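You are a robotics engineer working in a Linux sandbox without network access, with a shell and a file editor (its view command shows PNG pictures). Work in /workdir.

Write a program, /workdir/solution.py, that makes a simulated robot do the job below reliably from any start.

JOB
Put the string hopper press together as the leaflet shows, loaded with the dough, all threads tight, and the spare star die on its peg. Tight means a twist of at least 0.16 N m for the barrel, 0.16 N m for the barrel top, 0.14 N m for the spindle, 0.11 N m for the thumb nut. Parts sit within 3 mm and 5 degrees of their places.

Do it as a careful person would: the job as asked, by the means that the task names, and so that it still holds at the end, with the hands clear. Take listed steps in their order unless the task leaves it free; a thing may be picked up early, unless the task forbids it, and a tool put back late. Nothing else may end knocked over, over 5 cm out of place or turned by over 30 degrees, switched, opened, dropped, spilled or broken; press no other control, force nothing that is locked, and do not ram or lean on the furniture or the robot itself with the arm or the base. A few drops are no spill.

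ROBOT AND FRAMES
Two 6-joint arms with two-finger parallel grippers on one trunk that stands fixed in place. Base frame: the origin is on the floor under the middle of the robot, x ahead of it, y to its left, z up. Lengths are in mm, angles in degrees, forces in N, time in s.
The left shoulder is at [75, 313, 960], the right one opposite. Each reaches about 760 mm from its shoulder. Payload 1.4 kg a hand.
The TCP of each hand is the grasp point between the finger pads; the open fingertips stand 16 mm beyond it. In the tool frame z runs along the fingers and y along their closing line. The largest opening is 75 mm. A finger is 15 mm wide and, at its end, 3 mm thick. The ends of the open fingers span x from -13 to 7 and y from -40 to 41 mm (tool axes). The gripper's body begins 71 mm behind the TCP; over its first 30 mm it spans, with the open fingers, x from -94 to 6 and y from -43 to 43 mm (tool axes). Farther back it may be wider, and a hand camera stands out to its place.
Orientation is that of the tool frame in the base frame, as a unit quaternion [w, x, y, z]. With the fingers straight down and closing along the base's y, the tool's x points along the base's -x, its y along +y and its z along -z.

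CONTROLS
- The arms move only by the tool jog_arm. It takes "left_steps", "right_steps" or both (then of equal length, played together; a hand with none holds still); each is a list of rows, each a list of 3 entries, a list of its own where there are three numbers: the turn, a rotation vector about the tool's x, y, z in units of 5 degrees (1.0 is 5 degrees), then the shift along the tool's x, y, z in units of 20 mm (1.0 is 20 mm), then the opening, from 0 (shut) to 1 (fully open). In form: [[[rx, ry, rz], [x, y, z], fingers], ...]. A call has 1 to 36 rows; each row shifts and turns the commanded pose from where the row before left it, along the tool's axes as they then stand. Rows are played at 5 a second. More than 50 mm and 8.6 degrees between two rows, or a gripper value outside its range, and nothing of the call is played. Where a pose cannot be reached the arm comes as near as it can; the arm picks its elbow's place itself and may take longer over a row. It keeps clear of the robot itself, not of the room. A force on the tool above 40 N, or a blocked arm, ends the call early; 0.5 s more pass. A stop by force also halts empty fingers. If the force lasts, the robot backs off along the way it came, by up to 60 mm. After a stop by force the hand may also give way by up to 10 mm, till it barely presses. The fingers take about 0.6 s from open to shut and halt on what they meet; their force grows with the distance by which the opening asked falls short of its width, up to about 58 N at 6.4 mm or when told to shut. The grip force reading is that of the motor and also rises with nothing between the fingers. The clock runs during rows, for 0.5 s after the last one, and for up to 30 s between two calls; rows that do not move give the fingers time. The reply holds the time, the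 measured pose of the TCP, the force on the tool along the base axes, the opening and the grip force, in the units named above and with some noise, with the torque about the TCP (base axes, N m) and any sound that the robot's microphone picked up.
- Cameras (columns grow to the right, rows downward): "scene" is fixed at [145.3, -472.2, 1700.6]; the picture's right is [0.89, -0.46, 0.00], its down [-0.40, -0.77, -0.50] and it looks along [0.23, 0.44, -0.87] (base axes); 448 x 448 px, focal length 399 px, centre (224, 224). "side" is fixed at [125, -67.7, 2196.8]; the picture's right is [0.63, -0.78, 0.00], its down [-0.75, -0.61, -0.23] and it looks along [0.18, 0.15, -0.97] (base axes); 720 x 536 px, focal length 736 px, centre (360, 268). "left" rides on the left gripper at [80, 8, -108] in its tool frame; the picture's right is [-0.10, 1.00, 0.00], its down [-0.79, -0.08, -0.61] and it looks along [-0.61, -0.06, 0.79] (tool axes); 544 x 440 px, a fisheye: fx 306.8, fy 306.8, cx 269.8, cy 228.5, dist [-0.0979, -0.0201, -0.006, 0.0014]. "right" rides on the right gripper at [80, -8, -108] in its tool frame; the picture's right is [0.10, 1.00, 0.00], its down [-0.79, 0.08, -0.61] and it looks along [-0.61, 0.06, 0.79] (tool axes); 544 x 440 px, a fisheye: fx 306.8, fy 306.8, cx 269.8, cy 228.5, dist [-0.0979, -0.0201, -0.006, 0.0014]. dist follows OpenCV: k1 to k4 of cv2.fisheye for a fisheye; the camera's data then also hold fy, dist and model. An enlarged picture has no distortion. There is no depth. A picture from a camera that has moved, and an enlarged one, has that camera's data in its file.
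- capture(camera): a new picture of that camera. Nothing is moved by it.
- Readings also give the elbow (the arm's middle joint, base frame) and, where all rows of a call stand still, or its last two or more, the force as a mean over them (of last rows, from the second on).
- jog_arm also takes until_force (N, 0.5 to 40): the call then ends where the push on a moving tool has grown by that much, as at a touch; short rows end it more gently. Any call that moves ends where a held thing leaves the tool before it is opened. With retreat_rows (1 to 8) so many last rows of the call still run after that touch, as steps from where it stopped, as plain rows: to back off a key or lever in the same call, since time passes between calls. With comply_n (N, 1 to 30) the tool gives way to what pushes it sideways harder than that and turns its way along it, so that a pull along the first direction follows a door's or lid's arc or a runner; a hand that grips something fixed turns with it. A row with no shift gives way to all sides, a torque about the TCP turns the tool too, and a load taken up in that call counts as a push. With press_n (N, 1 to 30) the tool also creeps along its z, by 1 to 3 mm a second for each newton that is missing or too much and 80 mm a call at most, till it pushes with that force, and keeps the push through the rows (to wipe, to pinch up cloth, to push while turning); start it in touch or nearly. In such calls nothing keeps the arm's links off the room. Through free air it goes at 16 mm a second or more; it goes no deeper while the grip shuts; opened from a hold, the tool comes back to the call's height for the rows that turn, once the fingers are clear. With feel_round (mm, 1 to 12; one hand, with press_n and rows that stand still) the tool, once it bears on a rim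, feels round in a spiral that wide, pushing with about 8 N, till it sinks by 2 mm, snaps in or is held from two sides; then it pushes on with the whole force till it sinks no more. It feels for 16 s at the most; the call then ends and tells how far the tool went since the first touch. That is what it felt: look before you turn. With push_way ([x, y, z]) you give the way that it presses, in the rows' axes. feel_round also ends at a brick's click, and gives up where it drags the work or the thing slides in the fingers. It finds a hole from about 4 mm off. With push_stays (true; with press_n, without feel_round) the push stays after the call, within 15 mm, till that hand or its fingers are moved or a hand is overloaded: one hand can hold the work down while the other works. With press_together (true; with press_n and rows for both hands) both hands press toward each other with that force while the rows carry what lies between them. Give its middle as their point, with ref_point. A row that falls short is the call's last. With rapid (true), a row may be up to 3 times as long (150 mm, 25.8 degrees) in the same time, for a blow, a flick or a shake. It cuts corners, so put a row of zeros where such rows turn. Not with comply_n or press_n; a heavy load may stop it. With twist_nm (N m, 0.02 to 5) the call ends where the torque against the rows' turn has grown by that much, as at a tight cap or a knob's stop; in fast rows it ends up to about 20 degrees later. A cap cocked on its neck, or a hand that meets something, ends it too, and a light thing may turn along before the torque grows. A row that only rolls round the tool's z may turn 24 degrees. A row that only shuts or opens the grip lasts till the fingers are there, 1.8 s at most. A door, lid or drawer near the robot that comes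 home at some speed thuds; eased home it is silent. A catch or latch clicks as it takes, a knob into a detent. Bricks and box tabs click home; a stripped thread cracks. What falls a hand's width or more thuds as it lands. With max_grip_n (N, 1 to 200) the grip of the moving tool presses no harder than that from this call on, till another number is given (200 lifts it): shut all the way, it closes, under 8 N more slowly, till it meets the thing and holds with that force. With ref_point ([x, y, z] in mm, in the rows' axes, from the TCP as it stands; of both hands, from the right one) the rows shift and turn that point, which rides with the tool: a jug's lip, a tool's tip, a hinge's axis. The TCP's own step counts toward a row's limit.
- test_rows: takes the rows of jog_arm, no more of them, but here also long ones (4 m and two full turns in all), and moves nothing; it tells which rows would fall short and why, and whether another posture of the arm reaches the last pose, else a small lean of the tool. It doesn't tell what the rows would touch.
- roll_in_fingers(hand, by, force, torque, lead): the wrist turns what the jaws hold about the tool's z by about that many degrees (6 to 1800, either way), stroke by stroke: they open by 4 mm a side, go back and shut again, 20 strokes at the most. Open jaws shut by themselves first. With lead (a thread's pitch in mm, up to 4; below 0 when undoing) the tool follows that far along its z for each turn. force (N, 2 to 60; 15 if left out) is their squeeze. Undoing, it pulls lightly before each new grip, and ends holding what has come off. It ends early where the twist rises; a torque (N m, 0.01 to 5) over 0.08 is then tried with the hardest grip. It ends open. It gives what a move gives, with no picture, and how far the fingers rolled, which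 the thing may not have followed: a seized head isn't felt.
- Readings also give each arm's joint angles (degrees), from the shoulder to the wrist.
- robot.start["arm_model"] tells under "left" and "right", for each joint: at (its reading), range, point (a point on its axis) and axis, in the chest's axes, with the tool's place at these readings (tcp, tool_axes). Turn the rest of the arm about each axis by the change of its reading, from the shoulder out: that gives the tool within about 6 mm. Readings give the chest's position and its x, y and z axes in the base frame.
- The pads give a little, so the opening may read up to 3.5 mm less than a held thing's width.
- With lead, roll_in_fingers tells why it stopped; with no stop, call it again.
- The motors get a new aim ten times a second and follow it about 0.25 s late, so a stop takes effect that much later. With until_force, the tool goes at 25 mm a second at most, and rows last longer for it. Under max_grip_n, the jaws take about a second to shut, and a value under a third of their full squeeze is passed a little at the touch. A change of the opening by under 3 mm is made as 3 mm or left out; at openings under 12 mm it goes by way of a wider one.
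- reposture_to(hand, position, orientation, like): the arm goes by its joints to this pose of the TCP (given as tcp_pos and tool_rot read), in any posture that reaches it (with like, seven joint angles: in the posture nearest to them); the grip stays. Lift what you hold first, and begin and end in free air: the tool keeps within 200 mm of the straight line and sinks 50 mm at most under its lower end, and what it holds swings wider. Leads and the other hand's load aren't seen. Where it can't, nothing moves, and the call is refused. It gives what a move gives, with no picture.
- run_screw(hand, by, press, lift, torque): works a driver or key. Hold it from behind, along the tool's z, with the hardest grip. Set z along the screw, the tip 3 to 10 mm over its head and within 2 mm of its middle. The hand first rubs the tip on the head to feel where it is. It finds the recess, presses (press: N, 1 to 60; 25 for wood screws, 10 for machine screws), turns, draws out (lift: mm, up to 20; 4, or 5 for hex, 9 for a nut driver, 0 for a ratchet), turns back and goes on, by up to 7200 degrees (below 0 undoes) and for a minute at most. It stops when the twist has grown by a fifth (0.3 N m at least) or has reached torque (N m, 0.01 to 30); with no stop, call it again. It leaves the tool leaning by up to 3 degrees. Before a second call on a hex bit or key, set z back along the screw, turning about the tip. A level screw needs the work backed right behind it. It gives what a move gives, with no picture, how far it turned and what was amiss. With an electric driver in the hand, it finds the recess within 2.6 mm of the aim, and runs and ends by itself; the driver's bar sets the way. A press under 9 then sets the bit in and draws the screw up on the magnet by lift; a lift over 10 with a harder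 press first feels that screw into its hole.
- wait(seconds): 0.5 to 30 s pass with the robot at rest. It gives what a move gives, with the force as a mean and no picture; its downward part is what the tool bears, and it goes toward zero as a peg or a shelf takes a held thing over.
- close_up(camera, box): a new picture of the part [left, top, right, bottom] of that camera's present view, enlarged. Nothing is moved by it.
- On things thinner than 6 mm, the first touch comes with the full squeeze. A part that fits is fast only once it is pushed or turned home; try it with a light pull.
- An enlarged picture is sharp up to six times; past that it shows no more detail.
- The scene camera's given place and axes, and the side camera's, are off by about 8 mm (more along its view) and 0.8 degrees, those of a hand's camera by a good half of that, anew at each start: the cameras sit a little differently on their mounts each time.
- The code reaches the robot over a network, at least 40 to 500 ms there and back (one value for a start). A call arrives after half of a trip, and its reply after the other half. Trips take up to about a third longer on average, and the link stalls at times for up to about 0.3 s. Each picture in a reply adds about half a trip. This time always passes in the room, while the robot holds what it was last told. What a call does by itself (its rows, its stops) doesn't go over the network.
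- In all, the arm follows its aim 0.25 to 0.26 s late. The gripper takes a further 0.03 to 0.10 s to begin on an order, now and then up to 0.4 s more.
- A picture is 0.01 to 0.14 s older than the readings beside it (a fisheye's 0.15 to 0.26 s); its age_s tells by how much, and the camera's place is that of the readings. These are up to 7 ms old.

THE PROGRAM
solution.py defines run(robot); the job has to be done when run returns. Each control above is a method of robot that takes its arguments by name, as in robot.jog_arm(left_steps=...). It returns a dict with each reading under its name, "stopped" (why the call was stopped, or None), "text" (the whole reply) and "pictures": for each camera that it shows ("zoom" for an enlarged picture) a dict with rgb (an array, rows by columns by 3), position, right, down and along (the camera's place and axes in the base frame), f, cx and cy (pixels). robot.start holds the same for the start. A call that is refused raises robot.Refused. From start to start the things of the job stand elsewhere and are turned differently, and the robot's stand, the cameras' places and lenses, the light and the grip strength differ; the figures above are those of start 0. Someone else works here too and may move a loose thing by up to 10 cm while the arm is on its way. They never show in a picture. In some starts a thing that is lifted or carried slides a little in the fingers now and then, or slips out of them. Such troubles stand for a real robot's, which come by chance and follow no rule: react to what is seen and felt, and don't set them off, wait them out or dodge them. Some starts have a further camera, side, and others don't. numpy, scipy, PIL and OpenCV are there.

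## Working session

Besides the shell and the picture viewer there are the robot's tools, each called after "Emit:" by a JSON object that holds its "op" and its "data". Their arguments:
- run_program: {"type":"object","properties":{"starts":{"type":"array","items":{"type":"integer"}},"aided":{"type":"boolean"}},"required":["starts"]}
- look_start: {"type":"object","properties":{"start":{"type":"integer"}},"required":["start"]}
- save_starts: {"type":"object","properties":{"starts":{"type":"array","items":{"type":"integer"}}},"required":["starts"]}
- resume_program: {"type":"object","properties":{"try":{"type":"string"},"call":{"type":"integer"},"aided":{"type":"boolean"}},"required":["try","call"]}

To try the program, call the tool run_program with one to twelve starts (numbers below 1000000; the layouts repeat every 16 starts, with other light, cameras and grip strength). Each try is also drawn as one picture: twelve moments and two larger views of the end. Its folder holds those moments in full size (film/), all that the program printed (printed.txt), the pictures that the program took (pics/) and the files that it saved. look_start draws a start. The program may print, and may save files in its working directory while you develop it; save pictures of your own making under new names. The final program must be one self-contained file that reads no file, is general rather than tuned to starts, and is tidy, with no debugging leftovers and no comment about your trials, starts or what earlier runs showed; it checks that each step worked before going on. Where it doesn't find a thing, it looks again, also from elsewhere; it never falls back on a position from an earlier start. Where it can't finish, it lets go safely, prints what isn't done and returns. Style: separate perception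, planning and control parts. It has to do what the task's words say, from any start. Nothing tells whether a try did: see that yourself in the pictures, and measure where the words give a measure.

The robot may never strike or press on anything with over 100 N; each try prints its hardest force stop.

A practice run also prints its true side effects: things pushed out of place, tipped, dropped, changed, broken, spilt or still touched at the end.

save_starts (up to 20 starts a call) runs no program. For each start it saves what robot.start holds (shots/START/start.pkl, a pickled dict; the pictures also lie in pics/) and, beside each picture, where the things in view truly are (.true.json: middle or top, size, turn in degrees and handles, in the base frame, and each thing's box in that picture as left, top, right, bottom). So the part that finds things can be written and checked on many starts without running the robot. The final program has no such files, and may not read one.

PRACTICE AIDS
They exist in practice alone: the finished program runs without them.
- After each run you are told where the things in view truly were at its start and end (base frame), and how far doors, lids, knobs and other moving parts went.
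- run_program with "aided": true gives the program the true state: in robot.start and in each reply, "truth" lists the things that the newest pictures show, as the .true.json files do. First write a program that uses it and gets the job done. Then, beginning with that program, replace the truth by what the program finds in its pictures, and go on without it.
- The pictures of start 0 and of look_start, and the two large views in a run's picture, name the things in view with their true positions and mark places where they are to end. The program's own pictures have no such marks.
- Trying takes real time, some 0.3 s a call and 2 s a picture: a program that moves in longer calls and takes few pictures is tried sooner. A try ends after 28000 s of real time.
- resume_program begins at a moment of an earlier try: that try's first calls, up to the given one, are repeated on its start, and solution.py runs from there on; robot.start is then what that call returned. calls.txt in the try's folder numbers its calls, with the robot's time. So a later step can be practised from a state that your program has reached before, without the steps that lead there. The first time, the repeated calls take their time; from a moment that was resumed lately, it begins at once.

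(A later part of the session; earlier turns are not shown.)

```bash
cd /workdir; cat src/32_search.py src/34_reckon.py
```

```text
# ======================================================================
# Perception: searching a picture for a part
# ======================================================================

WORK_AREA = ((120.0, 800.0), (-560.0, 640.0))       # what the arms can reach of the table


def in_work_area(point):
    return all(low < value < high for value, (low, high) in zip(point, WORK_AREA))


def waiting(kind, frame):
    """The part as it waits to be taken."""
    return Group([*kind.shapes, Group(kind.holder, blank=True)], frame)


def match_colour(view, kind, body, reach=0):
    """Slides the part's silhouette by up to reach pixels to where its colour fills it and ends.

    Returns a score of at most 1, and the shift.
    """
    shape = view.silhouette(Group(kind.patch or kind.shapes, body.pose))
    left, top, width, height = cv2.boundingRect(shape)
    rim = max(2, int(0.12 * np.sqrt(shape.sum())))
    if not 12 < shape.sum() < 0.5 * shape.size:
        return 0.0, np.zeros(2)
    pad = rim + reach

    def window(image, margin):
        image = cv2.copyMakeBorder(image, pad, pad, pad, pad, cv2.BORDER_CONSTANT, value=0)
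        return image[top + pad - margin:top + pad + height + margin,
                     left + pad - margin:left + pad + width + margin].astype(np.float32)

    inner = window(shape, rim)
    outer = cv2.dilate(inner, cv2.getStructuringElement(cv2.MORPH_ELLIPSE, (2 * rim + 1,) * 2)) - inner
    seen = window(1 - view.blind, pad)
    colour = window(view.colour(*kind.colours), pad) * seen
    filled, spilt = (cv2.matchTemplate(colour, mask, cv2.TM_CCORR) / np.maximum(
        cv2.matchTemplate(seen, mask, cv2.TM_CCORR), 0.75 * mask.sum()) for mask in (inner, outer))
    _, score, _, place = cv2.minMaxLoc(filled - spilt)
    return score, np.array(place, float) - reach


def colour_candidates(view, kind, table):
    """Poses at which patches of the part's colour could be the part, the likeliest first."""
    mask = (view.colour(kind.colours[0]) * (1 - view.blind) > 0.5).astype(np.uint8)
    mask = cv2.morphologyEx(mask, cv2.MORPH_CLOSE, np.ones((3, 3)))
    _, _, stats, middles = cv2.connectedComponentsWithStats(mask)
    lift = UP * kind.height * (0.2 if kind is STAND else 0.7)
    level, found = table + kind.rest + lift[2], []
    for (_, _, width, height, area), middle in zip(stats[1:], middles[1:]):
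        spot = view.on_level(middle, level)[0]
        size = view.scale(spot) * kind.radius
        if not in_work_area(spot) or not 0.1 * size < np.sqrt(area) < 3 * size + 60 * view.scale(spot):
            continue
        tried = []
        for yaw in np.arange(0, kind.period, 12) if kind.period > 90 else [0]:
            body = Group(kind.shapes, pose(spot - lift, UP * yaw))
            for reach in (int(max(width / 2, height / 2, size)), 3):
                score, shift = match_colour(view, kind, body, reach)
                moved = view.on_level(view.project(body.position + lift) + shift, level)[0]
                body.pose[:3, 3] = moved - lift
                if score < 0.2:
                    break
            tried.append((score, body.pose))
        found += sorted(tried, key=lambda item: -item[0])[:3]
    return [frame for score, frame in sorted(found, key=lambda item: -item[0]) if score > 0.25]


def search(view, kind, table, doubt=3.0, most=4):
    """Sightings (score, pose) of the part in the view, the best first.

    doubt is how far the table's height and the camera's place may be off.
    """
    spread = (15, 15, doubt + 2, doubt / 6, doubt / 6, 10 if kind.period > 90 else 0.01)
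    sightings = []
    for frame in colour_candidates(view, kind, table)[:most]:
        seen = fit_edges(view, waiting(kind, frame), spread, reach=10 if kind is STAND else 5)
        body = waiting(kind, seen.pose)
        edges = Outline(view, body, view.screens).support(1.2)
        sightings.append((edges * max(match_colour(view, kind, body, 1)[0], 0), seen.pose))
    return sorted(sightings, key=lambda item: -item[0])


# ======================================================================
# Perception: where the hands and the stand truly are
# ======================================================================

SIDES = ("left", "right")
USUAL_TABLE = 720.0
# An arm's errors, six of each: of its joints' zeros, of its foot, of its tool, the joints'
# play, their sag under load, and a slack that holds only near the present posture.
ZEROS, FOOT, TOOL, PLAY, SAG, SLACK = (slice(i, i + 6) for i in range(0, 36, 6))
SLACK_SPREAD = np.array([0.8, 0.8, 0.8, 0.2, 0.2, 0.2])
ERROR_SPREAD = np.r_[[3.0] * 6, 8, 8, 8, 1, 1, 1, 0.7, 0.7, 0.7, 0.4, 0.4, 0.4,
                     [0.08] * 6, [0.1] * 6, SLACK_SPREAD]
USUAL_PLAY = np.array([-0.15, 0, 0, 0, -0.08, -0.08])
STAND_SLOT = slice(72, 78)


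class Reckoner:
    """A Kalman filter that learns each arm's errors and the stand's pose from looks at it."""

    def __init__(self, chains):
        self.chains = chains
        self.slots = {side: slice(36 * i, 36 * i + 36) for i, side in enumerate(SIDES)}
        self.errors = np.zeros(72)
        for slot in self.slots.values():
            self.errors[slot][PLAY] = USUAL_PLAY
        self.stand = upright(0, 0, USUAL_TABLE)
        self.covariance = np.diag(np.r_[ERROR_SPREAD, ERROR_SPREAD, 50, 50, 25, 0.03, 0.03, 20] ** 2)

    @property
    def table(self):
        return self.stand[2, 3]

    def forward(self, side, joints, play):
        """Like Chain.forward, for the true tool; also how its pose hangs on the errors."""
        chain, errors = self.chains[side], self.errors[self.slots[side]]
        lever = chain.forward(joints)[1][2]
        tool, rates, places = chain.forward(
            joints + errors[ZEROS] + errors[PLAY] * play + errors[SAG] * lever)
        tool = shifted(turned(tool, errors[FOOT][3:], places[0]), errors[FOOT][:3])
        axes = np.kron(np.eye(2), tool[:3, :3])
        tool = nudged(tool, axes @ errors[TOOL] + errors[SLACK])
        return tool, rates, places, np.hstack([rates, carry_twist(places[0], tool[:3, 3]), axes,
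                                               rates * play, rates * lever, np.eye(6)])

    def note_motion(self, side, degrees):
        """An arm has moved by so many degrees, which wears off what was known of its slack."""
        kept = np.exp(-degrees / 15)
        slack = np.arange(78)[self.slots[side]][SLACK]
        self.errors[slack] *= kept
        self.covariance[slack] *= kept
        self.covariance[:, slack] *= kept
        self.covariance[slack, slack] += (1 - kept ** 2) * SLACK_SPREAD ** 2

    def doubt_stand(self, shift, turn):
        """The stand may have slid by about this much."""
        self.covariance[STAND_SLOT, STAND_SLOT] += np.diag([shift, shift, 0, 0, 0, turn]) ** 2

    def put_stand(self, frame):
        self.stand = upright(*frame[:2, 3], self.table, yaw_of(frame))
        self.doubt_stand(30, 10)

    def sight_model(self, side, joints, play):
        """How the stand's apparent pose hangs on all errors, and that pose's covariance."""
        tool, _, _, rates = self.forward(side, joints, play)
        matrix = np.zeros((6, 78))
        matrix[:, self.slots[side]] = -carry_twist(tool[:3, 3], self.stand[:3, 3]) @ rates
        matrix[:, STAND_SLOT] = np.eye(6)
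        return matrix, matrix @ self.covariance @ matrix.T

    def take_in(self, side, joints, play, seen):
        """Learns from a fit of the stand that was made with sight_model's covariance."""
        miss = difference(seen.pose, self.stand)
        matrix, spread = self.sight_model(side, joints, play)
        if miss @ np.linalg.solve(spread, miss) > 25:
            self.doubt_stand(2 + norm(miss[:2]), 0.5 + abs(miss[5]))
            matrix, spread = self.sight_model(side, joints, play)
        gain = self.covariance @ matrix.T @ np.linalg.inv(spread)
        change = gain @ miss
        self.errors += change[:72]
        self.stand = nudged(self.stand, change[STAND_SLOT])
        self.covariance -= gain @ (spread - seen.covariance) @ gain.T
        self.covariance = (self.covariance + self.covariance.T) / 2
```

```bash
cd /workdir; cat src/36_world.py
```

```text
class World:
    """What is known of the table: the press so far, the loose parts, and the bare top."""

    CELL = 5.0

    def __init__(self, reckoner):
        self.reckoner = reckoner
        self.fitted = {}        # the parts in the press, with their poses in the stand's frame
        self.loose = {}         # the other parts, with their poses
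        axes = [np.arange(low, high, self.CELL) for low, high in WORK_AREA]
        self.cells = np.stack(np.meshgrid(*axes, indexing="ij"), -1)
        self.bare = np.zeros(self.cells.shape[:2], bool)

    @property
    def stand(self):
        return self.reckoner.stand

    @property
    def table(self):
        return self.reckoner.table

    def press(self, without=None, doubted=None):
        """The press as it stands. A doubted part hides what is behind it, but shows no edges."""
        return Group([*STAND.shapes, *(Group(kind.shapes, frame, blank=kind is doubted)
                                       for kind, frame in self.fitted.items()
                                       if kind is not without)], self.stand)

    def others(self, without=None):
        return [waiting(kind, frame) for kind, frame in self.loose.items() if kind is not without]

    def obstacles(self, without=None):
        return [*([] if without is STAND else [self.press(without)]), *self.others(without)]

    def map_bare_table(self, view):
        points = np.c_[self.cells.reshape(-1, 2), np.full(self.bare.size, self.table)]
        green = pick_pixels(view.colour("green"), view.project(points))[:, 0] > 0.6
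        steep = unit(view.eye - points)[:, 2] > 0.5
        self.bare |= (green & steep & view.shows(points)).reshape(self.bare.shape)

    def fix_hand(self, arm, view, doubted=None, slide=4.0, reach=14, least=0.5):
        """Finds the hand's pose against the press from a picture of it. Tells if that worked."""
        state = arm.side, arm.joints, arm.play
        spread = self.reckoner.sight_model(*state)[1]
        seen = fit_edges(view, self.press(doubted=doubted), spread, self.others(), slide, reach)
        if seen.support >= least:
            self.reckoner.take_in(*state, seen)
            arm.place_view(view)
        return seen.support >= least

    def fix_part(self, view, kind, slide=10.0):
        """Finds a loose part's exact pose from a close picture. Tells if it is there."""
        spread = (slide, slide, 3, 0.4, 0.4, 5 if kind.period > 90 else 0.01)
        seen = fit_edges(view, waiting(kind, self.loose[kind]), spread, self.obstacles(kind), slide, 14)
        coloured = match_colour(view, kind, Group([], seen.pose), 2)[0] > 0.2
        there = seen.support > (0.55 if coloured else 0.8)
        if there:
            self.loose[kind] = upright(*seen.pose[:3, 3], yaw_of(seen.pose))
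        return there

    def fix_height(self, view, kind):
        """Finds how far down its thread a part has come. Tells if it stands on the axis."""
        body = Group(kind.shapes, self.stand @ self.fitted[kind])
        seen = fit_edges(view, body, (0.3, 0.3, 3, 0.3, 0.3, 0.01), [self.press(kind)], reach=14)
        if seen.support > 0.55:
            self.fitted[kind][2, 3] = seen.pose[2, 3] - self.table
        return seen.support > 0.55

    def fix_square(self, view):
        """Finds how the spindle's square is turned."""
        frame, square = self.stand @ self.fitted[SPINDLE], SPINDLE.shapes[1:]
        frame = fit_edges(view, Group(SPINDLE.shapes[:1], frame), (1, 1, 1, 0.3, 0.3, 0.01),
                          [Group(square, frame)]).pose
        yaws, scores = np.arange(0, 90, 1.5), []
        for yaw in yaws:
            outline = Outline(view, Group(square, frame @ pose(turn=UP * yaw)),
                              [Group(SPINDLE.shapes[:1], frame), *view.screens], spacing=2)
            scores.append(outline.contrast(*outline.place()[1:], 1.4).mean() if len(outline) else 0)
        self.fitted[SPINDLE] = self.fitted[SPINDLE] @ pose(turn=UP * yaws[np.argmax(scores)])

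    def find_stand(self, views, doubt):
        """Searches pictures for the stand. Tells if it was found."""
        sightings = [s for view in views for s in search(view, STAND, self.table, doubt)[:1]]
        score, frame = max(sightings, key=lambda item: item[0], default=(0, None))
        if score > 0.3:
            self.reckoner.put_stand(frame)
        return score > 0.3

    def find_parts(self, view, kinds):
        """Searches a picture for these parts; of two claims on a place the better one wins."""
        claims = [(score, kind, frame) for kind in kinds
                  for score, frame in search(view, kind, self.table) if score > 0.25]
        taken = [Group(STAND.shapes, self.stand)]
        taken += [waiting(kind, frame) for kind, frame in self.loose.items() if kind not in kinds]
        found = []
        for _, kind, frame in sorted(claims, key=lambda claim: -claim[0]):
            middle = apply(frame, [UP * kind.height / 2])
            if kind not in found and all(body.distance(middle)[0] > 0.6 * min(kind.radius, 25)
                                         and norm(body.position[:2] - middle[0, :2]) > 25
                                         for body in taken):
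                found.append(kind)
                taken.append(waiting(kind, frame))
                self.loose[kind] = frame
        return found


def fit_camera_mount(arm, view):
    """Corrects the camera's place on the hand by where it shows the fingers. Tells if it could."""
    hand, view.screens = view.screens[0], []
    about_camera = carry_twist(view.eye, hand.position)
    spread = about_camera @ np.diag([3, 3, 3, 0.3, 0.3, 0.3]) ** 2 @ about_camera.T
    sight, seen = unit(hand.position - view.eye), None
    for depth in (0, -6, 6, -12, 12):
        start = Group(hand.shapes, shifted(hand.pose, depth * sight))
        if seen is None or seen.support < 0.92:
            fit = fit_edges(view, start, spread, slide=12, reach=20)
            seen = fit if seen is None or fit.support > seen.support else seen
    if seen.support > 0.8:
        arm.mount = inverse(seen.pose) @ view.pose
    arm.place_view(view)
    return seen.support > 0.8


def fit_hold(arm, view, obstacles=()):
    """Finds how the part sits in the fingers. Tells if it could."""
    shapes = view.screens.pop().shapes
    expected = Group(shapes, arm.tool @ arm.first_hold)
    axes = np.kron(np.eye(2), arm.tool[:3, :3])
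    about_grip = carry_twist(apply(arm.tool, FINGERTIP), expected.position) @ axes
    covariance = about_grip @ np.diag(np.square((1.5, 1, 1.5, 1, 2, 2))) @ about_grip.T
    seen = fit_edges(view, expected, covariance, obstacles, slide=3, reach=14)
    if seen.support < 0.75:
        slid = fit_edges(view, expected, 16 * covariance, obstacles, slide=10, reach=20)
        if slid.support > seen.support + 0.12:
            seen, arm.first_hold = slid, inverse(arm.tool) @ slid.pose
    if seen.support > 0.45:
        arm.hold = inverse(arm.tool) @ seen.pose
    arm.place_view(view)
    return seen.support > 0.45


def around(point, radius):
    """Points that span a ball, for a picture to take in."""
    return point + radius * np.vstack([np.eye(3), -np.eye(3)])
```

```bash
cd /workdir; cat src/40_plan.py src/50_arm.py
```

```text
# ======================================================================
# Planning: postures, grasps and paths
# ======================================================================

STRAIGHT_ELBOW = 20.0
TILTS = range(0, 50, 5)
TRAVEL_ROOM = 30.0
RISE = 20.0         # how far over its mouth a part is brought before it is lined up


def hand_pose(tip, yaw, tilt):
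    """The tool's pose with the fingertips at a point, tilted from down toward the bearing yaw."""
    axes = rotation((0, 0, yaw)) @ rotation((0, 180 - tilt, 0))
    return pose(tip - axes @ FINGERTIP, axes)


def hand_yaw(tool):
    return bearing(tool[:3, 1]) - 90


def hand_tilt(tool):
    return np.degrees(np.arctan2(tool[:3, 2] @ heading(hand_yaw(tool)), -tool[2, 2]))


def outward(arm, point):
    return bearing(point - arm.foot)


def reach(arm, tool, near=None, margin=3.0):
    """Joint angles for a pose of the tool that keep a margin to the limits, or None."""
    low, high = arm.chain.low + margin, arm.chain.high - margin
    low[2] = max(low[2], STRAIGHT_ELBOW + 2 * margin)
    if near is None:
        swing = np.sign(arm.chain.axes[0, 2]) * outward(arm, tool[:3, 3])
        near = np.array([swing, 35, 85, 50, 90, 0.0])
    return solve_joints(arm.forward, tool, near, low, high)


def clearance(world, arm, joints, gap, without=None, tips=True):
    """The least room between the arm with its load and the things on the table."""
    tool, _, places, _ = arm.forward(joints)
    balls = hand_balls(5 * round(gap / 5))
    balls = balls if tips else balls[balls[:, 2] < 4]
    points = np.vstack([apply(tool, balls[:, :3]), np.linspace(places[2], places[4], 5)])
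    radii = np.r_[balls[:, 3], [45] * 5]
    if arm.held and tips:
        corners = np.vstack(Group(arm.held.shapes, tool @ arm.hold).hulls())[::2]
        points, radii = np.vstack([points, corners]), np.r_[radii, np.zeros(len(corners))]
    room = min((points[:, 2] - radii).min() - world.table - TRAY_FLOOR, 60)
    for body in world.obstacles(without):
        near = np.linalg.norm(points[:, :2] - body.position[:2], axis=1) - radii < 130 + room
        if near.any():
            room = min(room, (body.distance(points[near]) - radii[near]).min())
    return room


def straight_path(arm, goal, step=15.0):
    """Joint angles that take the hand to a pose along a straight line."""
    start, joints, path = arm.tool, arm.joints, []
    twist = difference(goal, start)
    count = 1 + int(max(norm(twist[:3]) / step, norm(twist[3:]) / 8))
    for share in np.arange(1, count + 1) / count:
        joints = reach(arm, nudged(start, share * twist), joints, margin=0.5)
        if joints is None:
            raise Trouble("a pose is out of reach")
        path.append(joints)
    return path


def raised(arm, joints, height):
    """The posture with the hand lifted to a height, and drawn in if it must be."""
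    tool = arm.forward(joints)[0]
    inward = -heading(outward(arm, tool[:3, 3]))
    for drawn in range(0, 200, 20):
        lifted = shifted(tool, UP * max(height - tool[2, 3], 0) + inward * drawn)
        posture = reach(arm, lifted, joints)
        if posture is not None:
            return posture
    return joints


def free_path(world, arm, goal):
    """Joint angles that lead to the goal posture over the things on the table.

    Near its two ends, which may lie close to something, the path needs less room.
    """
    gap = max(arm.gap, arm.asked_gap)
    ends = np.array([arm.forward(joints)[0][:3, 3] for joints in (arm.joints, goal)])
    rooms = np.array([clearance(world, arm, joints, gap) - 2 for joints in (arm.joints, goal)])

    def spare_room(joints):
        aside = np.linalg.norm(arm.forward(joints)[0][:2, 3] - ends[:, :2], axis=1)
        return clearance(world, arm, joints, gap) - min(TRAVEL_ROOM, *(rooms + 0.6 * aside))

    best = (-np.inf, [goal])
    for height in np.r_[0, np.arange(ends[:, 2].min() + 25, world.table + 380, 25)]:
        path = [raised(arm, arm.joints, height), raised(arm, goal, height), goal] if height else [goal]
        spare = np.inf
        for a, b in zip([arm.joints, *path], path):
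            for joints in np.linspace(a, b, 3 + int(np.abs(b - a).max() / 2.5))[1:-1]:
                if spare > best[0]:
                    spare = min(spare, spare_room(joints))
        if spare >= 0:
            return path
        best = max(best, (spare, path), key=lambda item: item[0])
    if best[0] < 12 - TRAVEL_ROOM:
        raise Trouble("there is no free way for the arm")
    return best[1]


def vantage(world, arm, point, distance, turn=0.0, tilt=10.0, roll=0.0, below=10.0):
    """A posture in which the camera sees a point from a distance, clear of the fingertips."""
    eye = arm.mount[:3, 3]
    sight = rotation((0, below, 0)) @ unit(FINGERTIP - eye)
    for more in range(0, 45, 5):
        for share in (1.0, 0.6):
            tool = hand_pose(np.zeros(3), outward(arm, point) + turn * share, tilt + more)
            tool = tool @ pose(turn=(roll * share, 0, 0))
            tool = shifted(tool, point - apply(tool, eye + sight * distance))
            joints = reach(arm, tool, margin=5)
            if joints is not None and clearance(world, arm, joints, FULL_GAP) > 40:
                return joints
    return None


def rate_posture(world, arm, tip, yaw, tilt, gap, rise, without=None):
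    """What it costs to work at a point with this hand pose, coming from rise mm above."""
    joints = reach(arm, hand_pose(tip, yaw, tilt), margin=6)
    if joints is None or reach(arm, hand_pose(tip + UP * rise, yaw, tilt), joints, 4) is None:
        return np.inf
    room = clearance(world, arm, joints, gap, without, tips=False)
    return np.inf if room < 3 else 1.5 * max(14 - room, 0)


def best_yaw(world, arm, tip, yaws, *posture):
    """The cheapest of some bearings (cost, yaw) for the hand, its posture's cost included."""
    best = (np.inf, None)
    for cost, yaw in sorted(yaws):
        if cost < best[0]:
            best = min(best, (cost + rate_posture(world, arm, tip, yaw, *posture), yaw),
                       key=lambda item: item[0])
    return best


def rate_yaws(arm, point, yaws=None):
    """These bearings, or all, each with a cost for turning the hand from straight out."""
    straight = outward(arm, point)
    yaws = straight + np.arange(-105, 106, 15) if yaws is None else yaws
    return [(0.08 * abs(wrap(yaw - straight)), yaw) for yaw in yaws]


def open_gap(kind):
    return min(kind.width + 22, FULL_GAP)


def grip_height(kind, tilt):
    """How high on a part the fingertips go; their low corners must keep off the tray."""
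    return max(kind.grip, TRAY_FLOOR - kind.rest + 1 + 6 * np.sin(np.radians(tilt)))


def grasp_yaws(world, arm, kind):
    """The bearings at which the hand may take a part, and those at which it may bring it."""
    start, end = world.loose[kind], world.stand @ pose(kind.seat)
    if kind is HANDLE:
        square = yaw_of(world.stand @ world.fitted[SPINDLE])
        return (rate_yaws(arm, start[:3, 3], yaw_of(start) + np.array([0, 180])),
                rate_yaws(arm, end[:3, 3], square + np.array([0, 90, 180, 270])))
    if kind.pitch:
        # The hand comes wound back, with as long a first stroke before it as it can have.
        return rate_yaws(arm, start[:3, 3]), [(0.1 * (90 - back), outward(arm, end[:3, 3]) + back)
                                              for back in range(90, 0, -10)]
    return rate_yaws(arm, start[:3, 3]), rate_yaws(arm, end[:3, 3])


def plan_grasp(world, arm, kind):
    """The tilt and the two bearings of the hand for taking a part and bringing it to its seat."""
    pick_yaws, seat_yaws = grasp_yaws(world, arm, kind)
    best = (np.inf,)
    for tilt in sorted(TILTS, key=lambda tilt: abs(tilt - kind.tilt)):
        start = apply(world.loose[kind], UP * grip_height(kind, tilt))
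        end = apply(world.stand, (*kind.seat[:2], kind.release + grip_height(kind, tilt)))
        cost = 0.4 * abs(tilt - kind.tilt)
        if cost < best[0]:
            put, seat_yaw = best_yaw(world, arm, end, seat_yaws, tilt, kind.width + 8,
                                     RISE + kind.mouth - kind.release)
            if cost + put < best[0]:
                take, pick_yaw = best_yaw(world, arm, start, pick_yaws, tilt, open_gap(kind),
                                          hover_height(kind), kind)
                best = min(best, (cost + put + take, tilt, pick_yaw, seat_yaw), key=lambda b: b[0])
    if best[0] == np.inf:
        raise Trouble(f"the {kind.name} cannot be reached")
    return best[1:]


def hover_height(kind):
    """How far over its grip the hand waits before it comes down on a part."""
    return max(kind.height - kind.grip + 15, 28)


def carrying_pose(arm, point, yaw):
    """The tool's pose that holds its part upright on a point, with the hand at a bearing."""
    tool = turned(arm.tool, -lean_of(arm.tool @ arm.hold), point)
    tool = turned(tool, UP * (yaw - hand_yaw(tool)), point)
    return shifted(tool, point - (tool @ arm.hold)[:3, 3])


def stroke_range(world, arm, tool):
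    """How far the hand can turn either way about the press's axis from this pose."""
    limits = []
    for step in (-5, 5):
        angle, joints = 0, arm.joints
        while True:
            joints = reach(arm, turned(tool, UP * (angle + step), world.stand[:3, 3]), joints, 6)
            if joints is None:
                break
            angle += step
        limits.append(angle)
    return limits


def plan_drag(world, arms):
    """The shift over the bare table that brings the stand nearest to both arms."""
    x, length, width, corner = PLATE
    rim = np.array(slab(x, 0, 0, length, width, corner, 3))
    rim = apply(world.stand, np.vstack([np.linspace(a, b, 1 + int(norm(b - a) / 10), endpoint=False)
                                        for a, b in zip(rim, np.roll(rim, -1, 0))]))[:, :2]
    cells = np.c_[world.cells.reshape(-1, 2), np.full(world.bare.size, world.table + 6)]
    under = (world.press().distance(cells) < 14).reshape(world.bare.shape)
    bare = cv2.morphologyEx((world.bare | under).astype(np.uint8), cv2.MORPH_CLOSE, np.ones((2, 2)))
    room = cv2.distanceTransform(bare, cv2.DIST_L2, 5) * world.CELL

    def room_at(shift):
        places = (rim + shift - world.cells[0, 0]) / world.CELL
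        return pick_pixels(room, places[:, ::-1]).min()

    def cost(shift):
        ring = world.stand[:2, 3] + shift
        far = {side: norm(ring - arm.foot[:2]) for side, arm in arms.items()}
        return max(far["right"], far["left"] - 40, 400) + 0.05 * norm(shift)

    shifts = [np.array([dx, dy], float) for dx in range(-260, 1, 10) for dy in range(-120, 121, 10)]
    for shift in sorted(shifts, key=cost):
        if cost(shift) > cost(np.zeros(2)) - 15:
            break
        if all(room_at(shift * share) >= 8 + 10 * min(2 * share, 1) for share in np.linspace(1, 0.1, 10)):
            return np.r_[shift, 0]
    return None


# ======================================================================
# Control: one arm with its hand and camera
# ======================================================================

ROW_SHIFT, ROW_TURN, MOST_ROWS = 48.0, 8.4, 36
# The joints trail their orders: by their friction (degrees), and by their load (N m a degree).
FRICTION = np.array([0.3, 0.75, 0.6, 0.45, 0.4, 0.38])
STIFFNESS = np.array([1.4, 1.4, 1.4, 0.175, 0.175, 0.175])
SHOULDER, WRIST, ROLL = 1, [3, 4], 5


def tool_reading(reply, side):
    w, x, y, z = reply[f"{side}_tool_rot"]
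    return pose(reply[f"{side}_tcp_pos"], Rotation.from_quat((x, y, z, w)).as_matrix())


class Arm:
    """Drives an arm by joint angles as they read, and knows where that puts its hand."""

    def __init__(self, robot, side, reckoner):
        self.robot, self.side, self.reckoner = robot, side, reckoner
        self.chain = reckoner.chains[side]
        self.lens = robot.start["pictures"][side]
        self.mount = inverse(tool_reading(robot.start, side)) @ camera_pose(self.lens)
        self.joints = self.read_joints(robot.start)
        self.order, self.adrift = self.joints.copy(), False
        self.gap = self.asked_gap = min(robot.start[f"{side}_finger_gap"], FULL_GAP)
        self.play, self.twist, self.grip_force = np.zeros(6), 0.0, 0.0
        self.held = None                        # the part in the hand
        self.first_hold = self.hold = None      # its pose in tool axes, as taken and as last seen

    # Where the hand is

    def read_joints(self, reply):
        rough = np.array(reply[f"{self.side}_joint angles"], float)[self.chain.used]
        fine = solve_joints(self.chain.forward, tool_reading(reply, self.side), rough)
        return rough if fine is None else fine

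    def forward(self, joints):
        return self.reckoner.forward(self.side, joints, self.play)

    @property
    def tool(self):
        return self.forward(self.joints)[0]

    @property
    def foot(self):
        return self.chain.points[0]

    def load(self):
        """The held part where it is now."""
        return Group(held_shapes(self.held, round(self.gap, 1)), self.tool @ self.hold)

    def lead(self, joints, push=0.0):
        """How far the orders must lead the joints to bear the held part and to push down."""
        lever = np.degrees(self.chain.forward(joints)[1][2]) / 1000
        return ((self.held.weight if self.held else 0.0) - push) * lever / STIFFNESS

    @property
    def ease(self):
        """The orders under which the joints stay where they are, with no strain."""
        return self.joints + self.lead(self.joints)

    # Its camera

    def place_view(self, view):
        view.pose = self.tool @ self.mount
        view.screens = [Group(hand_shapes(self.gap), self.tool)]
        if self.held:
            view.screens.append(self.load())
        return view

    def look(self, points=None):
        """The camera's whole picture, or an enlarged one that shows these points."""
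        if points is not None:
            lens = View(self.lens, self.tool @ self.mount)
            pixels = np.clip(lens.project(points), 0, (lens.width, lens.height))
            half = max(np.ptp(pixels, axis=0).max() / 2, 45)
            middle = (pixels.min(0) + pixels.max(0)) / 2
            if half < 150 and norm(middle - lens.centre) + half < 270:
                corners = np.clip([middle - half, middle + half], 0, (lens.width, lens.height))
                reply = self.robot.close_up(camera=self.side, box=[int(c) for c in corners.ravel()])
                return self.place_view(View(reply["pictures"]["zoom"]))
        return self.place_view(View(self.robot.capture(camera=self.side)["pictures"][self.side]))

    # Its motions

    def rows_for(self, orders):
        rows, last, now = [], self.order, self.chain.forward(self.order)[0]
        for order in orders:
            step = difference(self.chain.forward(order)[0], now)
            count = 1 + int(max(norm(step[:3]) / ROW_SHIFT, norm(step[3:]) / ROW_TURN))
            for between in np.linspace(last, order, count + 1)[1:]:
                then = self.chain.forward(between)[0]
                step, now = inverse(now) @ then, then
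                rows.append((between, [(rotation_vector(step) / 5).tolist(),
                                       (step[:3, 3] / 20).tolist(), self.asked_gap / FULL_GAP]))
            last = order
        return rows

    def send(self, orders, rest=2, **options):
        """Plays joint orders, a row each, and then rests. Returns why it was stopped, if so."""
        rows = self.rows_for([*orders, *[orders[-1]] * rest])
        while rows:
            batch, rows = rows[:MOST_ROWS], rows[MOST_ROWS:]
            reply = self.robot.jog_arm(**{f"{self.side}_steps": [row for _, row in batch]}, **options)
            self.order = batch[-1][0]
            self.note(reply)
            if reply["stopped"]:
                self.order, self.adrift = self.joints.copy(), True
                return reply["stopped"]
        return None

    def renew_order(self):
        """After a stop the robot's aim is known only roughly; in free air it can be set anew."""
        self.order = self.ease
        tool = self.chain.forward(self.order)[0]
        x, y, z, w = Rotation.from_matrix(tool[:3, :3]).as_quat()
        like = np.zeros(7)
        like[self.chain.used] = self.order
        reply = self.robot.reposture_to(hand=self.side, position=tool[:3, 3].tolist(),
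                                        orientation=[w, x, y, z], like=like.tolist())
        self.note(reply)
        self.adrift = bool(reply["stopped"])

    def note(self, reply):
        before, self.joints = self.joints, self.read_joints(reply)
        self.gap = reply[f"{self.side}_finger_gap"]
        self.grip_force = reply[f"{self.side}_grip_force"]
        self.twist = reply[f"{self.side}_moment"][2]
        moved = self.joints - before
        pull = np.tanh((self.order - self.ease) / 0.15)
        self.play += (pull - self.play) * ramp(np.abs(moved), 0.1, 0.4)
        self.reckoner.note_motion(self.side, np.abs(moved).max())

    def follow(self, path, speed=35.0, turning=7.0, **options):
        """Goes through these joint angles, leading the joints by what friction holds back.

        speed and turning are the most for one row.
        """
        path = np.array([self.joints, *path])
        tools = [self.chain.forward(joints)[0] for joints in path]
        steps = np.array([difference(b, a) for a, b in zip(tools, tools[1:])])
        lengths = np.maximum(np.linalg.norm(steps[:, :3], axis=1) / speed,
                             np.linalg.norm(steps[:, 3:], axis=1) / turning) + 1e-6
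        ends = np.r_[0, np.cumsum(lengths)]
        count = int(ends[-1]) + 3
        pace = np.minimum(np.minimum(np.arange(count) + 1, count - np.arange(count)), 3)
        marks = np.cumsum(pace) / pace.sum() * ends[-1]
        legs = np.diff(path, axis=0)[np.clip(np.searchsorted(ends, marks) - 1, 0, len(steps) - 1)]
        ways = np.tanh(legs / 0.4)
        stations = np.array([np.interp(marks, ends, column) for column in path.T]).T
        leads = np.array([self.lead(joints) for joints in stations])
        return self.send(stations + leads + FRICTION * ways, **options)

    def relax(self):
        """Takes the strain off the joints, so that they stay where they are."""
        self.send([self.ease], rest=0)

    def miss(self, goal, tip):
        """The twist that brings a point of the hand (tool axes) to where the tool's goal puts it."""
        tool = self.tool
        return carry_twist(tool[:3, 3], apply(tool, tip)) @ difference(goal, tool)

    def rates(self, tip):
        """The twist of a point of the hand (tool axes) for a degree of each joint."""
        tool, rates = self.forward(self.joints)[:2]
        return carry_twist(tool[:3, 3], apply(tool, tip)) @ rates

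    def settle(self, goal, tip, across=0.5, height=1.5, lean=1.5, rounds=12):
        """Brings a point of the hand to its goal in small steps, by as few joints as will do.

        A joint that sticks is led further each time. Tells if the goal was reached.
        """
        extra, last = np.zeros(6), np.ones(6)
        for _ in range(rounds):
            miss, rates, change = self.miss(goal, tip), self.rates(tip), np.zeros(6)
            if norm(miss[:2]) > 5 + across or abs(miss[2]) > 4 + height or norm(miss[3:]) > lean:
                change = np.linalg.solve(rates, miss)
            elif abs(miss[2]) > height:
                change[[SHOULDER, *WRIST]] = np.linalg.solve(rates[:3, [SHOULDER, *WRIST]], miss[:3])
            elif norm(miss[:2]) > across:
                change[WRIST] = np.linalg.solve(rates[:2, WRIST], miss[:2])
            else:
                return True
            way = np.sign(change) * (np.abs(change) > 0.15 * min(across, 1))
            extra, before = extra * (way == last), self.joints
            order = self.ease + change * np.abs(way) + way * (0.7 * FRICTION + extra)
            self.send([np.where((way == 0) & (last == 0), self.order, order)], rest=1)
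            extra = (extra + 0.15) * (np.abs(self.joints - before) < 0.5 * np.abs(change))
            last = way
        return False

    def sinking(self, tip):
        """How a point of the hand moves for a millimetre's descent by the shoulder alone, and
        the degrees which that takes."""
        way = self.rates(tip)[:3, SHOULDER]
        return way / -way[2], 1 / -way[2]

    def sink(self, depth):
        """Lowers the hand by the shoulder alone: the other joints stick, so it stays in line."""
        turn = depth * self.sinking(FINGERTIP)[1]
        first, last = self.ease, self.ease
        last[SHOULDER] += turn + np.sign(turn) * FRICTION[SHOULDER]
        return self.send(np.linspace(first, last, 2 + int(norm(last - first) / 0.25)))

    def swing(self, tools, push=0.0, **options):
        """Goes through poses that lie a row apart, bearing down with a force."""
        path = [self.joints]
        for tool in tools:
            path.append(reach(self, tool, path[-1], margin=0.5))
            if path[-1] is None:
                raise Trouble("a pose is out of reach")
        ways = np.tanh(np.diff(path[1:], axis=0) / 0.4)
        return self.send([joints + self.lead(joints, push) + FRICTION * way
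                          for joints, way in zip(path[2:], ways)], **options)

    def set_gap(self, gap, squeeze=None):
        self.asked_gap = float(np.clip(gap, 0, FULL_GAP))
        self.send([self.order], **({"max_grip_n": squeeze} if squeeze else {}))

    def grip(self, kind):
        """Closes the fingers on a part. Tells if they feel it."""
        self.set_gap(kind.width - kind.bite, kind.squeeze)
        return self.feels(kind)

    def feels(self, kind):
        return self.grip_force > 0.8 and self.gap < kind.width + 2.5
```

```bash
cd /workdir; cat src/60_job.py
```

```text
# ======================================================================
# Control: the job
# ======================================================================

# Looks at the stand from which an arm learns its errors: distance, turn, tilt and roll.
LESSONS = ((290, 0, 10, 0), (250, 55, 5, 0), (330, 25, 30, 12), (250, -55, 5, 0),
           (330, -25, 30, -12), (220, 0, 20, 0))
# Places to look for parts from: ahead, aside of the stand's first place, and the hand's turn.
SURVEY_SPOTS = ((470, 265, 0), (470, 200, 25), (520, 320, -25), (380, 265, 0), (400, 60, 0))


SCREW_PUSH = 2.0


class Job:
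    def __init__(self, robot):
        self.robot = robot
        chest = pose(robot.start["chest position"])
        reckoner = Reckoner({side: Chain(robot.start["arm_model"][side], chest) for side in SIDES})
        self.arms = {side: Arm(robot, side, reckoner) for side in SIDES}
        self.world = World(reckoner)

    # Getting about

    def travel(self, arm, joints):
        """Takes the arm through free air to a posture."""
        if joints is None:
            raise Trouble("a pose is out of reach")
        if arm.adrift:
            arm.renew_order()
        self.check(arm.follow(free_path(self.world, arm, joints)))

    def slide(self, arm, goal, speed=12.0, **options):
        """Takes the hand straight to a pose."""
        self.check(arm.follow(straight_path(arm, goal), speed, **options))

    @staticmethod
    def check(stopped):
        if stopped:
            raise Trouble(f"a move was stopped: {stopped}")

    def park(self, arm):
        yaw = 25 * np.sign(arm.foot[1])
        tip = arm.foot * (1, 1, 0) + 270 * heading(yaw) + UP * (self.world.table + 230)
        self.travel(arm, reach(arm, hand_pose(tip, yaw, 10)))

    # Getting to know the table

    def spot_stand(self):
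        """Finds the stand roughly, in the pictures at hand or else from new places."""
        world, pictures = self.world, self.robot.start["pictures"]
        views = [arm.place_view(View(pictures[side])) for side, arm in self.arms.items()]
        views += [View(picture) for name, picture in pictures.items() if name not in SIDES]
        if world.find_stand(views, doubt=15):
            return
        for arm in self.arms.values():
            self.travel(arm, vantage(world, arm, np.array([480, 0, world.table]), 400))
            found = world.find_stand([arm.look()], doubt=15)
            self.park(arm)
            if found:
                return
        raise Trouble("the stand is not to be seen")

    def see_press(self, arm, points, doubted=None, slide=4.0):
        """Looks at the press and corrects the hand's pose by it, searching for it if need be."""
        world = self.world
        view = arm.look(np.vstack([points, *(arm.load().hulls() if arm.held else ())]))
        if arm.held and not fit_hold(arm, view, [world.press()]):
            raise Trouble(f"the {arm.held.name} is not to be seen in the hand")
        if world.fix_hand(arm, view, doubted, slide):
            return view
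        world.reckoner.doubt_stand(8, 4)
        if world.fix_hand(arm, view, doubted, 15, 20):
            return view
        view = arm.look() if view.dist is None else view
        if world.find_stand([view], doubt=15) and world.fix_hand(arm, view, doubted, 15, 20):
            return view
        raise Trouble("the stand is not to be seen")

    def learn_arm(self, arm):
        """Looks at the stand from several sides, which shows the arm's and the camera's errors."""
        world, mounted, learnt = self.world, False, 0
        arm.asked_gap = FULL_GAP
        for distance, *stance in LESSONS:
            joints = vantage(world, arm, apply(world.stand, (PLATE[0], 0, 30)), distance, *stance)
            if joints is None:
                continue
            self.travel(arm, joints)
            if not mounted:
                fingers = np.vstack([finger_cut(i, FULL_GAP, side) for i in (0, 1) for side in (-1, 1)])
                mounted = fit_camera_mount(arm, arm.look(apply(arm.tool, 1.2 * fingers)))
            if mounted and not learnt:
                world.find_stand([arm.look()], doubt=20)
            if mounted:
                self.see_press(arm, np.vstack(world.press().hulls()), slide=20 if learnt < 3 else 8)
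                learnt += 1
        if learnt < 3:
            raise Trouble(f"the {arm.side} arm could not be measured")

    def survey(self, arm, kinds):
        """Looks over the table from one place after another till these parts are found."""
        world, missing, side = self.world, list(kinds), np.sign(arm.foot[1])
        for x, y, turn in SURVEY_SPOTS:
            point = np.array([x, self.middle + side * y, world.table])
            joints = vantage(world, arm, point, 370, side * turn, tilt=5, below=24)
            if joints is not None:
                self.travel(arm, joints)
                view = arm.look()
                world.map_bare_table(view)
                missing = [kind for kind in missing if kind not in world.find_parts(view, missing)]
            if not missing:
                break
        return missing

    def prepare(self):
        world = self.world
        self.spot_stand()
        self.middle = world.stand[1, 3]
        for arm in self.arms.values():
            self.park(arm)
        for arm in self.arms.values():
            self.learn_arm(arm)
            self.travel(arm, vantage(world, arm, world.stand[:3, 3] - (110, 0, 0), 370, 0, 0, 0, 20))
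            world.map_bare_table(arm.look())
            self.survey(arm, [kind for kind in PARTS if HANDS[kind] == arm.side])
            self.park(arm)

    def draw_stand_near(self):
        """Slides the stand toward the robot, where both hands can work on it from above."""
        world, shift = self.world, plan_drag(self.world, self.arms)
        if shift is None:
            return
        target = world.stand[:3, 3] + shift
        arm = min(self.arms.values(), key=lambda arm: norm(arm.foot - world.stand[:3, 3]))
        tip = apply(world.stand, UP * STAND.grip)
        cost, yaw, tilt = min((*best_yaw(world, arm, tip, rate_yaws(arm, tip), tilt, FULL_GAP, 35),
                               tilt) for tilt in TILTS[2:])
        arm.asked_gap = FULL_GAP
        self.travel(arm, reach(arm, hand_pose(tip + UP * 30, yaw, tilt)))
        self.see_press(arm, around(tip, 70))
        goal = hand_pose(apply(world.stand, UP * (STAND.grip + 1)), yaw, tilt)
        self.slide(arm, goal)
        arm.settle(goal, FINGERTIP, across=1.5, height=1.5)
        arm.grip(STAND)
        grasp = inverse(arm.tool) @ world.stand
        for _ in range(2):
            shift = (target - (arm.tool @ grasp)[:3, 3]) * (1, 1, 0)
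            if norm(shift) > 8:
                goal = shifted(goal, shift)
                self.slide(arm, goal)
        arm.relax()
        world.reckoner.put_stand(arm.tool @ grasp)
        arm.set_gap(FULL_GAP)
        self.slide(arm, shifted(arm.tool, UP * 40))
        self.see_press(arm, around(apply(world.stand, UP * 40), 90), slide=8)

    # Taking a part

    def see_part(self, arm, kind, slide=10.0):
        points = np.vstack(Group(kind.shapes, self.world.loose[kind]).hulls())
        view = arm.look(np.vstack([points + slide + 3, points - slide - 3]))
        return self.world.fix_part(view, kind, slide)

    def take(self, arm, kind):
        """Picks a part up. Returns the bearing at which the hand is to bring it to its seat."""
        world = self.world
        tilt, yaw, seat_yaw = plan_grasp(world, arm, kind)

        def grasp(above=0.0):
            return hand_pose(apply(world.loose[kind], UP * (grip_height(kind, tilt) + above)), yaw, tilt)

        arm.asked_gap = open_gap(kind)
        self.travel(arm, reach(arm, grasp(hover_height(kind))))
        if not self.see_part(arm, kind):
            raise Trouble(f"the {kind.name} is not where it was")
        arm.settle(grasp(hover_height(kind)), FINGERTIP, across=3, height=8, lean=3)
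        self.slide(arm, grasp(1.0))
        for _ in range(3):
            arm.settle(grasp(), FINGERTIP, across=1.3, height=kind.leeway, rounds=8)
            if not self.see_part(arm, kind, slide=3):
                raise Trouble(f"the {kind.name} is not where it was")
            miss = arm.miss(grasp(), FINGERTIP)
            if norm(miss[:2]) < 2.0 and abs(miss[2]) < kind.leeway + 0.5:
                break
        if not arm.grip(kind):
            raise Trouble(f"the fingers did not close on the {kind.name}")
        hold = inverse(arm.tool) @ pose(world.loose.pop(kind)[:3, 3], UP * hand_yaw(arm.tool))
        hold[1, 3] -= apply(hold, UP * kind.grip)[1]
        arm.held, arm.hold, arm.first_hold = kind, hold, hold
        self.slide(arm, shifted(arm.tool, UP * (35 if kind.holder else 18)))
        return seat_yaw

    # Bringing it to its seat

    def over_seat(self, kind, level):
        """The point over a part's seat at this height from the table."""
        return apply(self.world.stand, (*kind.seat[:2], level))

    def level(self, arm):
        """The height of the held part's underside from the table."""
        return arm.load().position[2] - self.world.table

    def bring(self, arm, yaw):
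        """Carries the part to some way over its mouth, and looks at the two."""
        kind = arm.held
        self.travel(arm, reach(arm, carrying_pose(arm, self.over_seat(kind, kind.mouth + RISE), yaw)))
        self.see_press(arm, around(self.over_seat(kind, kind.mouth - 20), 70))

    def line_up(self, arm, yaw, mouth, above=4.0):
        """Holds the part so that sinking takes it to a mouth, as the camera sees the two."""
        kind, spot = arm.held, self.over_seat(arm.held, mouth)

        def goal(level):
            way = arm.sinking(arm.hold[:3, 3])[0]
            return carrying_pose(arm, self.over_seat(kind, mouth) - way * (level - mouth), yaw)

        if abs(self.level(arm) - mouth - above) > 3:
            self.slide(arm, goal(mouth + above))
        for _ in range(5):
            arm.settle(goal(mouth + above), arm.hold[:3, 3], across=2.5, height=1.8, lean=1.5, rounds=6)
            arm.settle(goal(self.level(arm)), arm.hold[:3, 3], 0.75 * kind.play, height=3, lean=3, rounds=8)
            self.see_press(arm, around(spot, 50), slide=0)
            miss = arm.miss(goal(self.level(arm)), arm.hold[:3, 3])
            if self.level(arm) < mouth - 1 or norm(miss[:2]) < kind.play:
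                break

    def enter(self, arm, yaw, mouth, depth):
        """Lowers the part by some depth into or over a mouth, again and again till it goes."""
        kind, spot = arm.held, self.over_seat(arm.held, mouth)
        for _ in range(6):
            self.line_up(arm, yaw, mouth)
            self.check(arm.sink(self.level(arm) - mouth + depth + 1.5))
            self.see_press(arm, around(spot, 50), slide=0)
            aside = norm((arm.load().position - spot)[:2])
            if self.level(arm) < mouth - 0.45 * depth if depth else aside < 1.0:
                return
            self.check(arm.sink(-4))
        raise Trouble(f"the {kind.name} does not go in")

    def put_in(self, arm, yaw):
        """Takes the part from over its mouth down to where it is let go or its thread begins."""
        kind = arm.held
        if kind is BRASS_DIE:
            over_tips = (arm.load().position - apply(arm.tool, FINGERTIP))[2]
            self.enter(arm, yaw, kind.mouth + max(over_tips, 0), 0)
        else:
            self.enter(arm, yaw, kind.mouth, min(kind.mouth - kind.release, 6))
        if kind is HANDLE:
            self.enter(arm, yaw, SQUARE_MOUTH, SQUARE_MOUTH - kind.release)
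        elif self.level(arm) > kind.release + 2.5:
            self.slide(arm, carrying_pose(arm, self.over_seat(kind, kind.release), yaw), speed=6)

    def turn(self, arm, aim, angle, pitch=0.0, step=8.0, **options):
        """Turns the hand about the press's axis, from the pose it aims at, along a thread.

        Returns the new aim, and whether it was stopped.
        """
        def screwed(by):
            return shifted(turned(aim, UP * by, self.world.stand[:3, 3]), UP * by * pitch / 360)

        angles = np.linspace(0, angle, 2 + int(abs(angle) / step))
        stopped = arm.swing([screwed(by) for by in angles], SCREW_PUSH if pitch else 0, **options)
        if stopped:
            angle = angle / 2 + wrap(hand_yaw(arm.tool) - hand_yaw(aim) - angle / 2)
        return screwed(angle), stopped

    def grip_anew(self, arm, kind, aim, angle, look):
        """Lets go of a part on its thread, turns back by an angle and grips it again."""
        world = self.world
        arm.set_gap(kind.width + 14)
        aim, stopped = self.turn(arm, shifted(aim, UP * 4 * (kind is NUT)), angle)
        self.check(stopped)
        if look:
            view = self.see_press(arm, around(apply(arm.tool, FINGERTIP) - UP * 20, 60), kind)
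            if not world.fix_height(view, kind):
                raise Trouble(f"the {kind.name} is not on its thread")
        tip = apply(world.stand @ world.fitted[kind], UP * kind.grip)
        aim = hand_pose(tip, hand_yaw(aim), hand_tilt(aim))
        arm.settle(aim, FINGERTIP, across=2.5, height=kind.leeway + 1, lean=3, rounds=4)
        if not arm.grip(kind):
            raise Trouble(f"the fingers did not close on the {kind.name}")
        return aim

    def tighten(self, arm, kind, aim):
        """Turns on in small steps till the twist is well over what is asked. Tells if it is."""
        twists = [0.0]
        for _ in range(int(-stroke_range(self.world, arm, aim)[0] / 2)):
            aim, stopped = self.turn(arm, aim, -2, kind.pitch)
            twists.append(arm.twist)
            if np.mean(twists[-2:]) > 1.5 * kind.tight + 0.08:
                return self.turn(arm, aim, 1.5, kind.pitch)[0], True
        return aim, False

    def screw_in(self, arm):
        """Turns the held part home stroke by stroke, and tightens it."""
        world, kind = self.world, arm.held
        world.fitted[kind] = pose(UP * kind.release)
        aim = carrying_pose(arm, apply(world.stand, UP * kind.release), hand_yaw(arm.tool))
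        arm.held, snug = None, False
        for stroke in range(60):
            start = aim
            if snug:
                aim, tight = self.tighten(arm, kind, aim)
                if tight:
                    arm.held = kind
                    return
            else:
                aim, snug = self.turn(arm, aim, stroke_range(world, arm, aim)[0], kind.pitch, twist_nm=0.12)
            world.fitted[kind][2, 3] += (aim[:3, 3] - start[:3, 3])[2]
            low, high = stroke_range(world, arm, aim)
            back = (low + high) / 2 + 10 if snug else high
            aim = self.grip_anew(arm, kind, aim, back, look=snug or stroke % 4 == 0)
        raise Trouble(f"the {kind.name} does not get tight")

    def read_square(self, arm):
        """Finds how the spindle's square stands, first roughly and then facing one of its sides."""
        world = self.world
        square = around(apply(world.stand @ world.fitted[SPINDLE], UP * 72), 25)
        world.fix_square(arm.look(square))
        facing = yaw_of(world.stand @ world.fitted[SPINDLE]) - outward(arm, world.stand[:3, 3])
        angle = wrap(outward(arm, world.stand[:3, 3]) + wrap(facing, 90) - hand_yaw(arm.tool))
        self.check(self.turn(arm, arm.tool, np.clip(angle, *stroke_range(world, arm, arm.tool)))[1])
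        world.fix_square(arm.look(square))

    def let_go(self, arm, rise=30.0):
        arm.set_gap(arm.held.width + 10)
        arm.held = None
        self.slide(arm, shifted(arm.tool, UP * rise))


HANDS = {kind: "left" if kind in (STAR_DIE, BRASS_DIE, DOUGH, TOP) else "right" for kind in PARTS}
```

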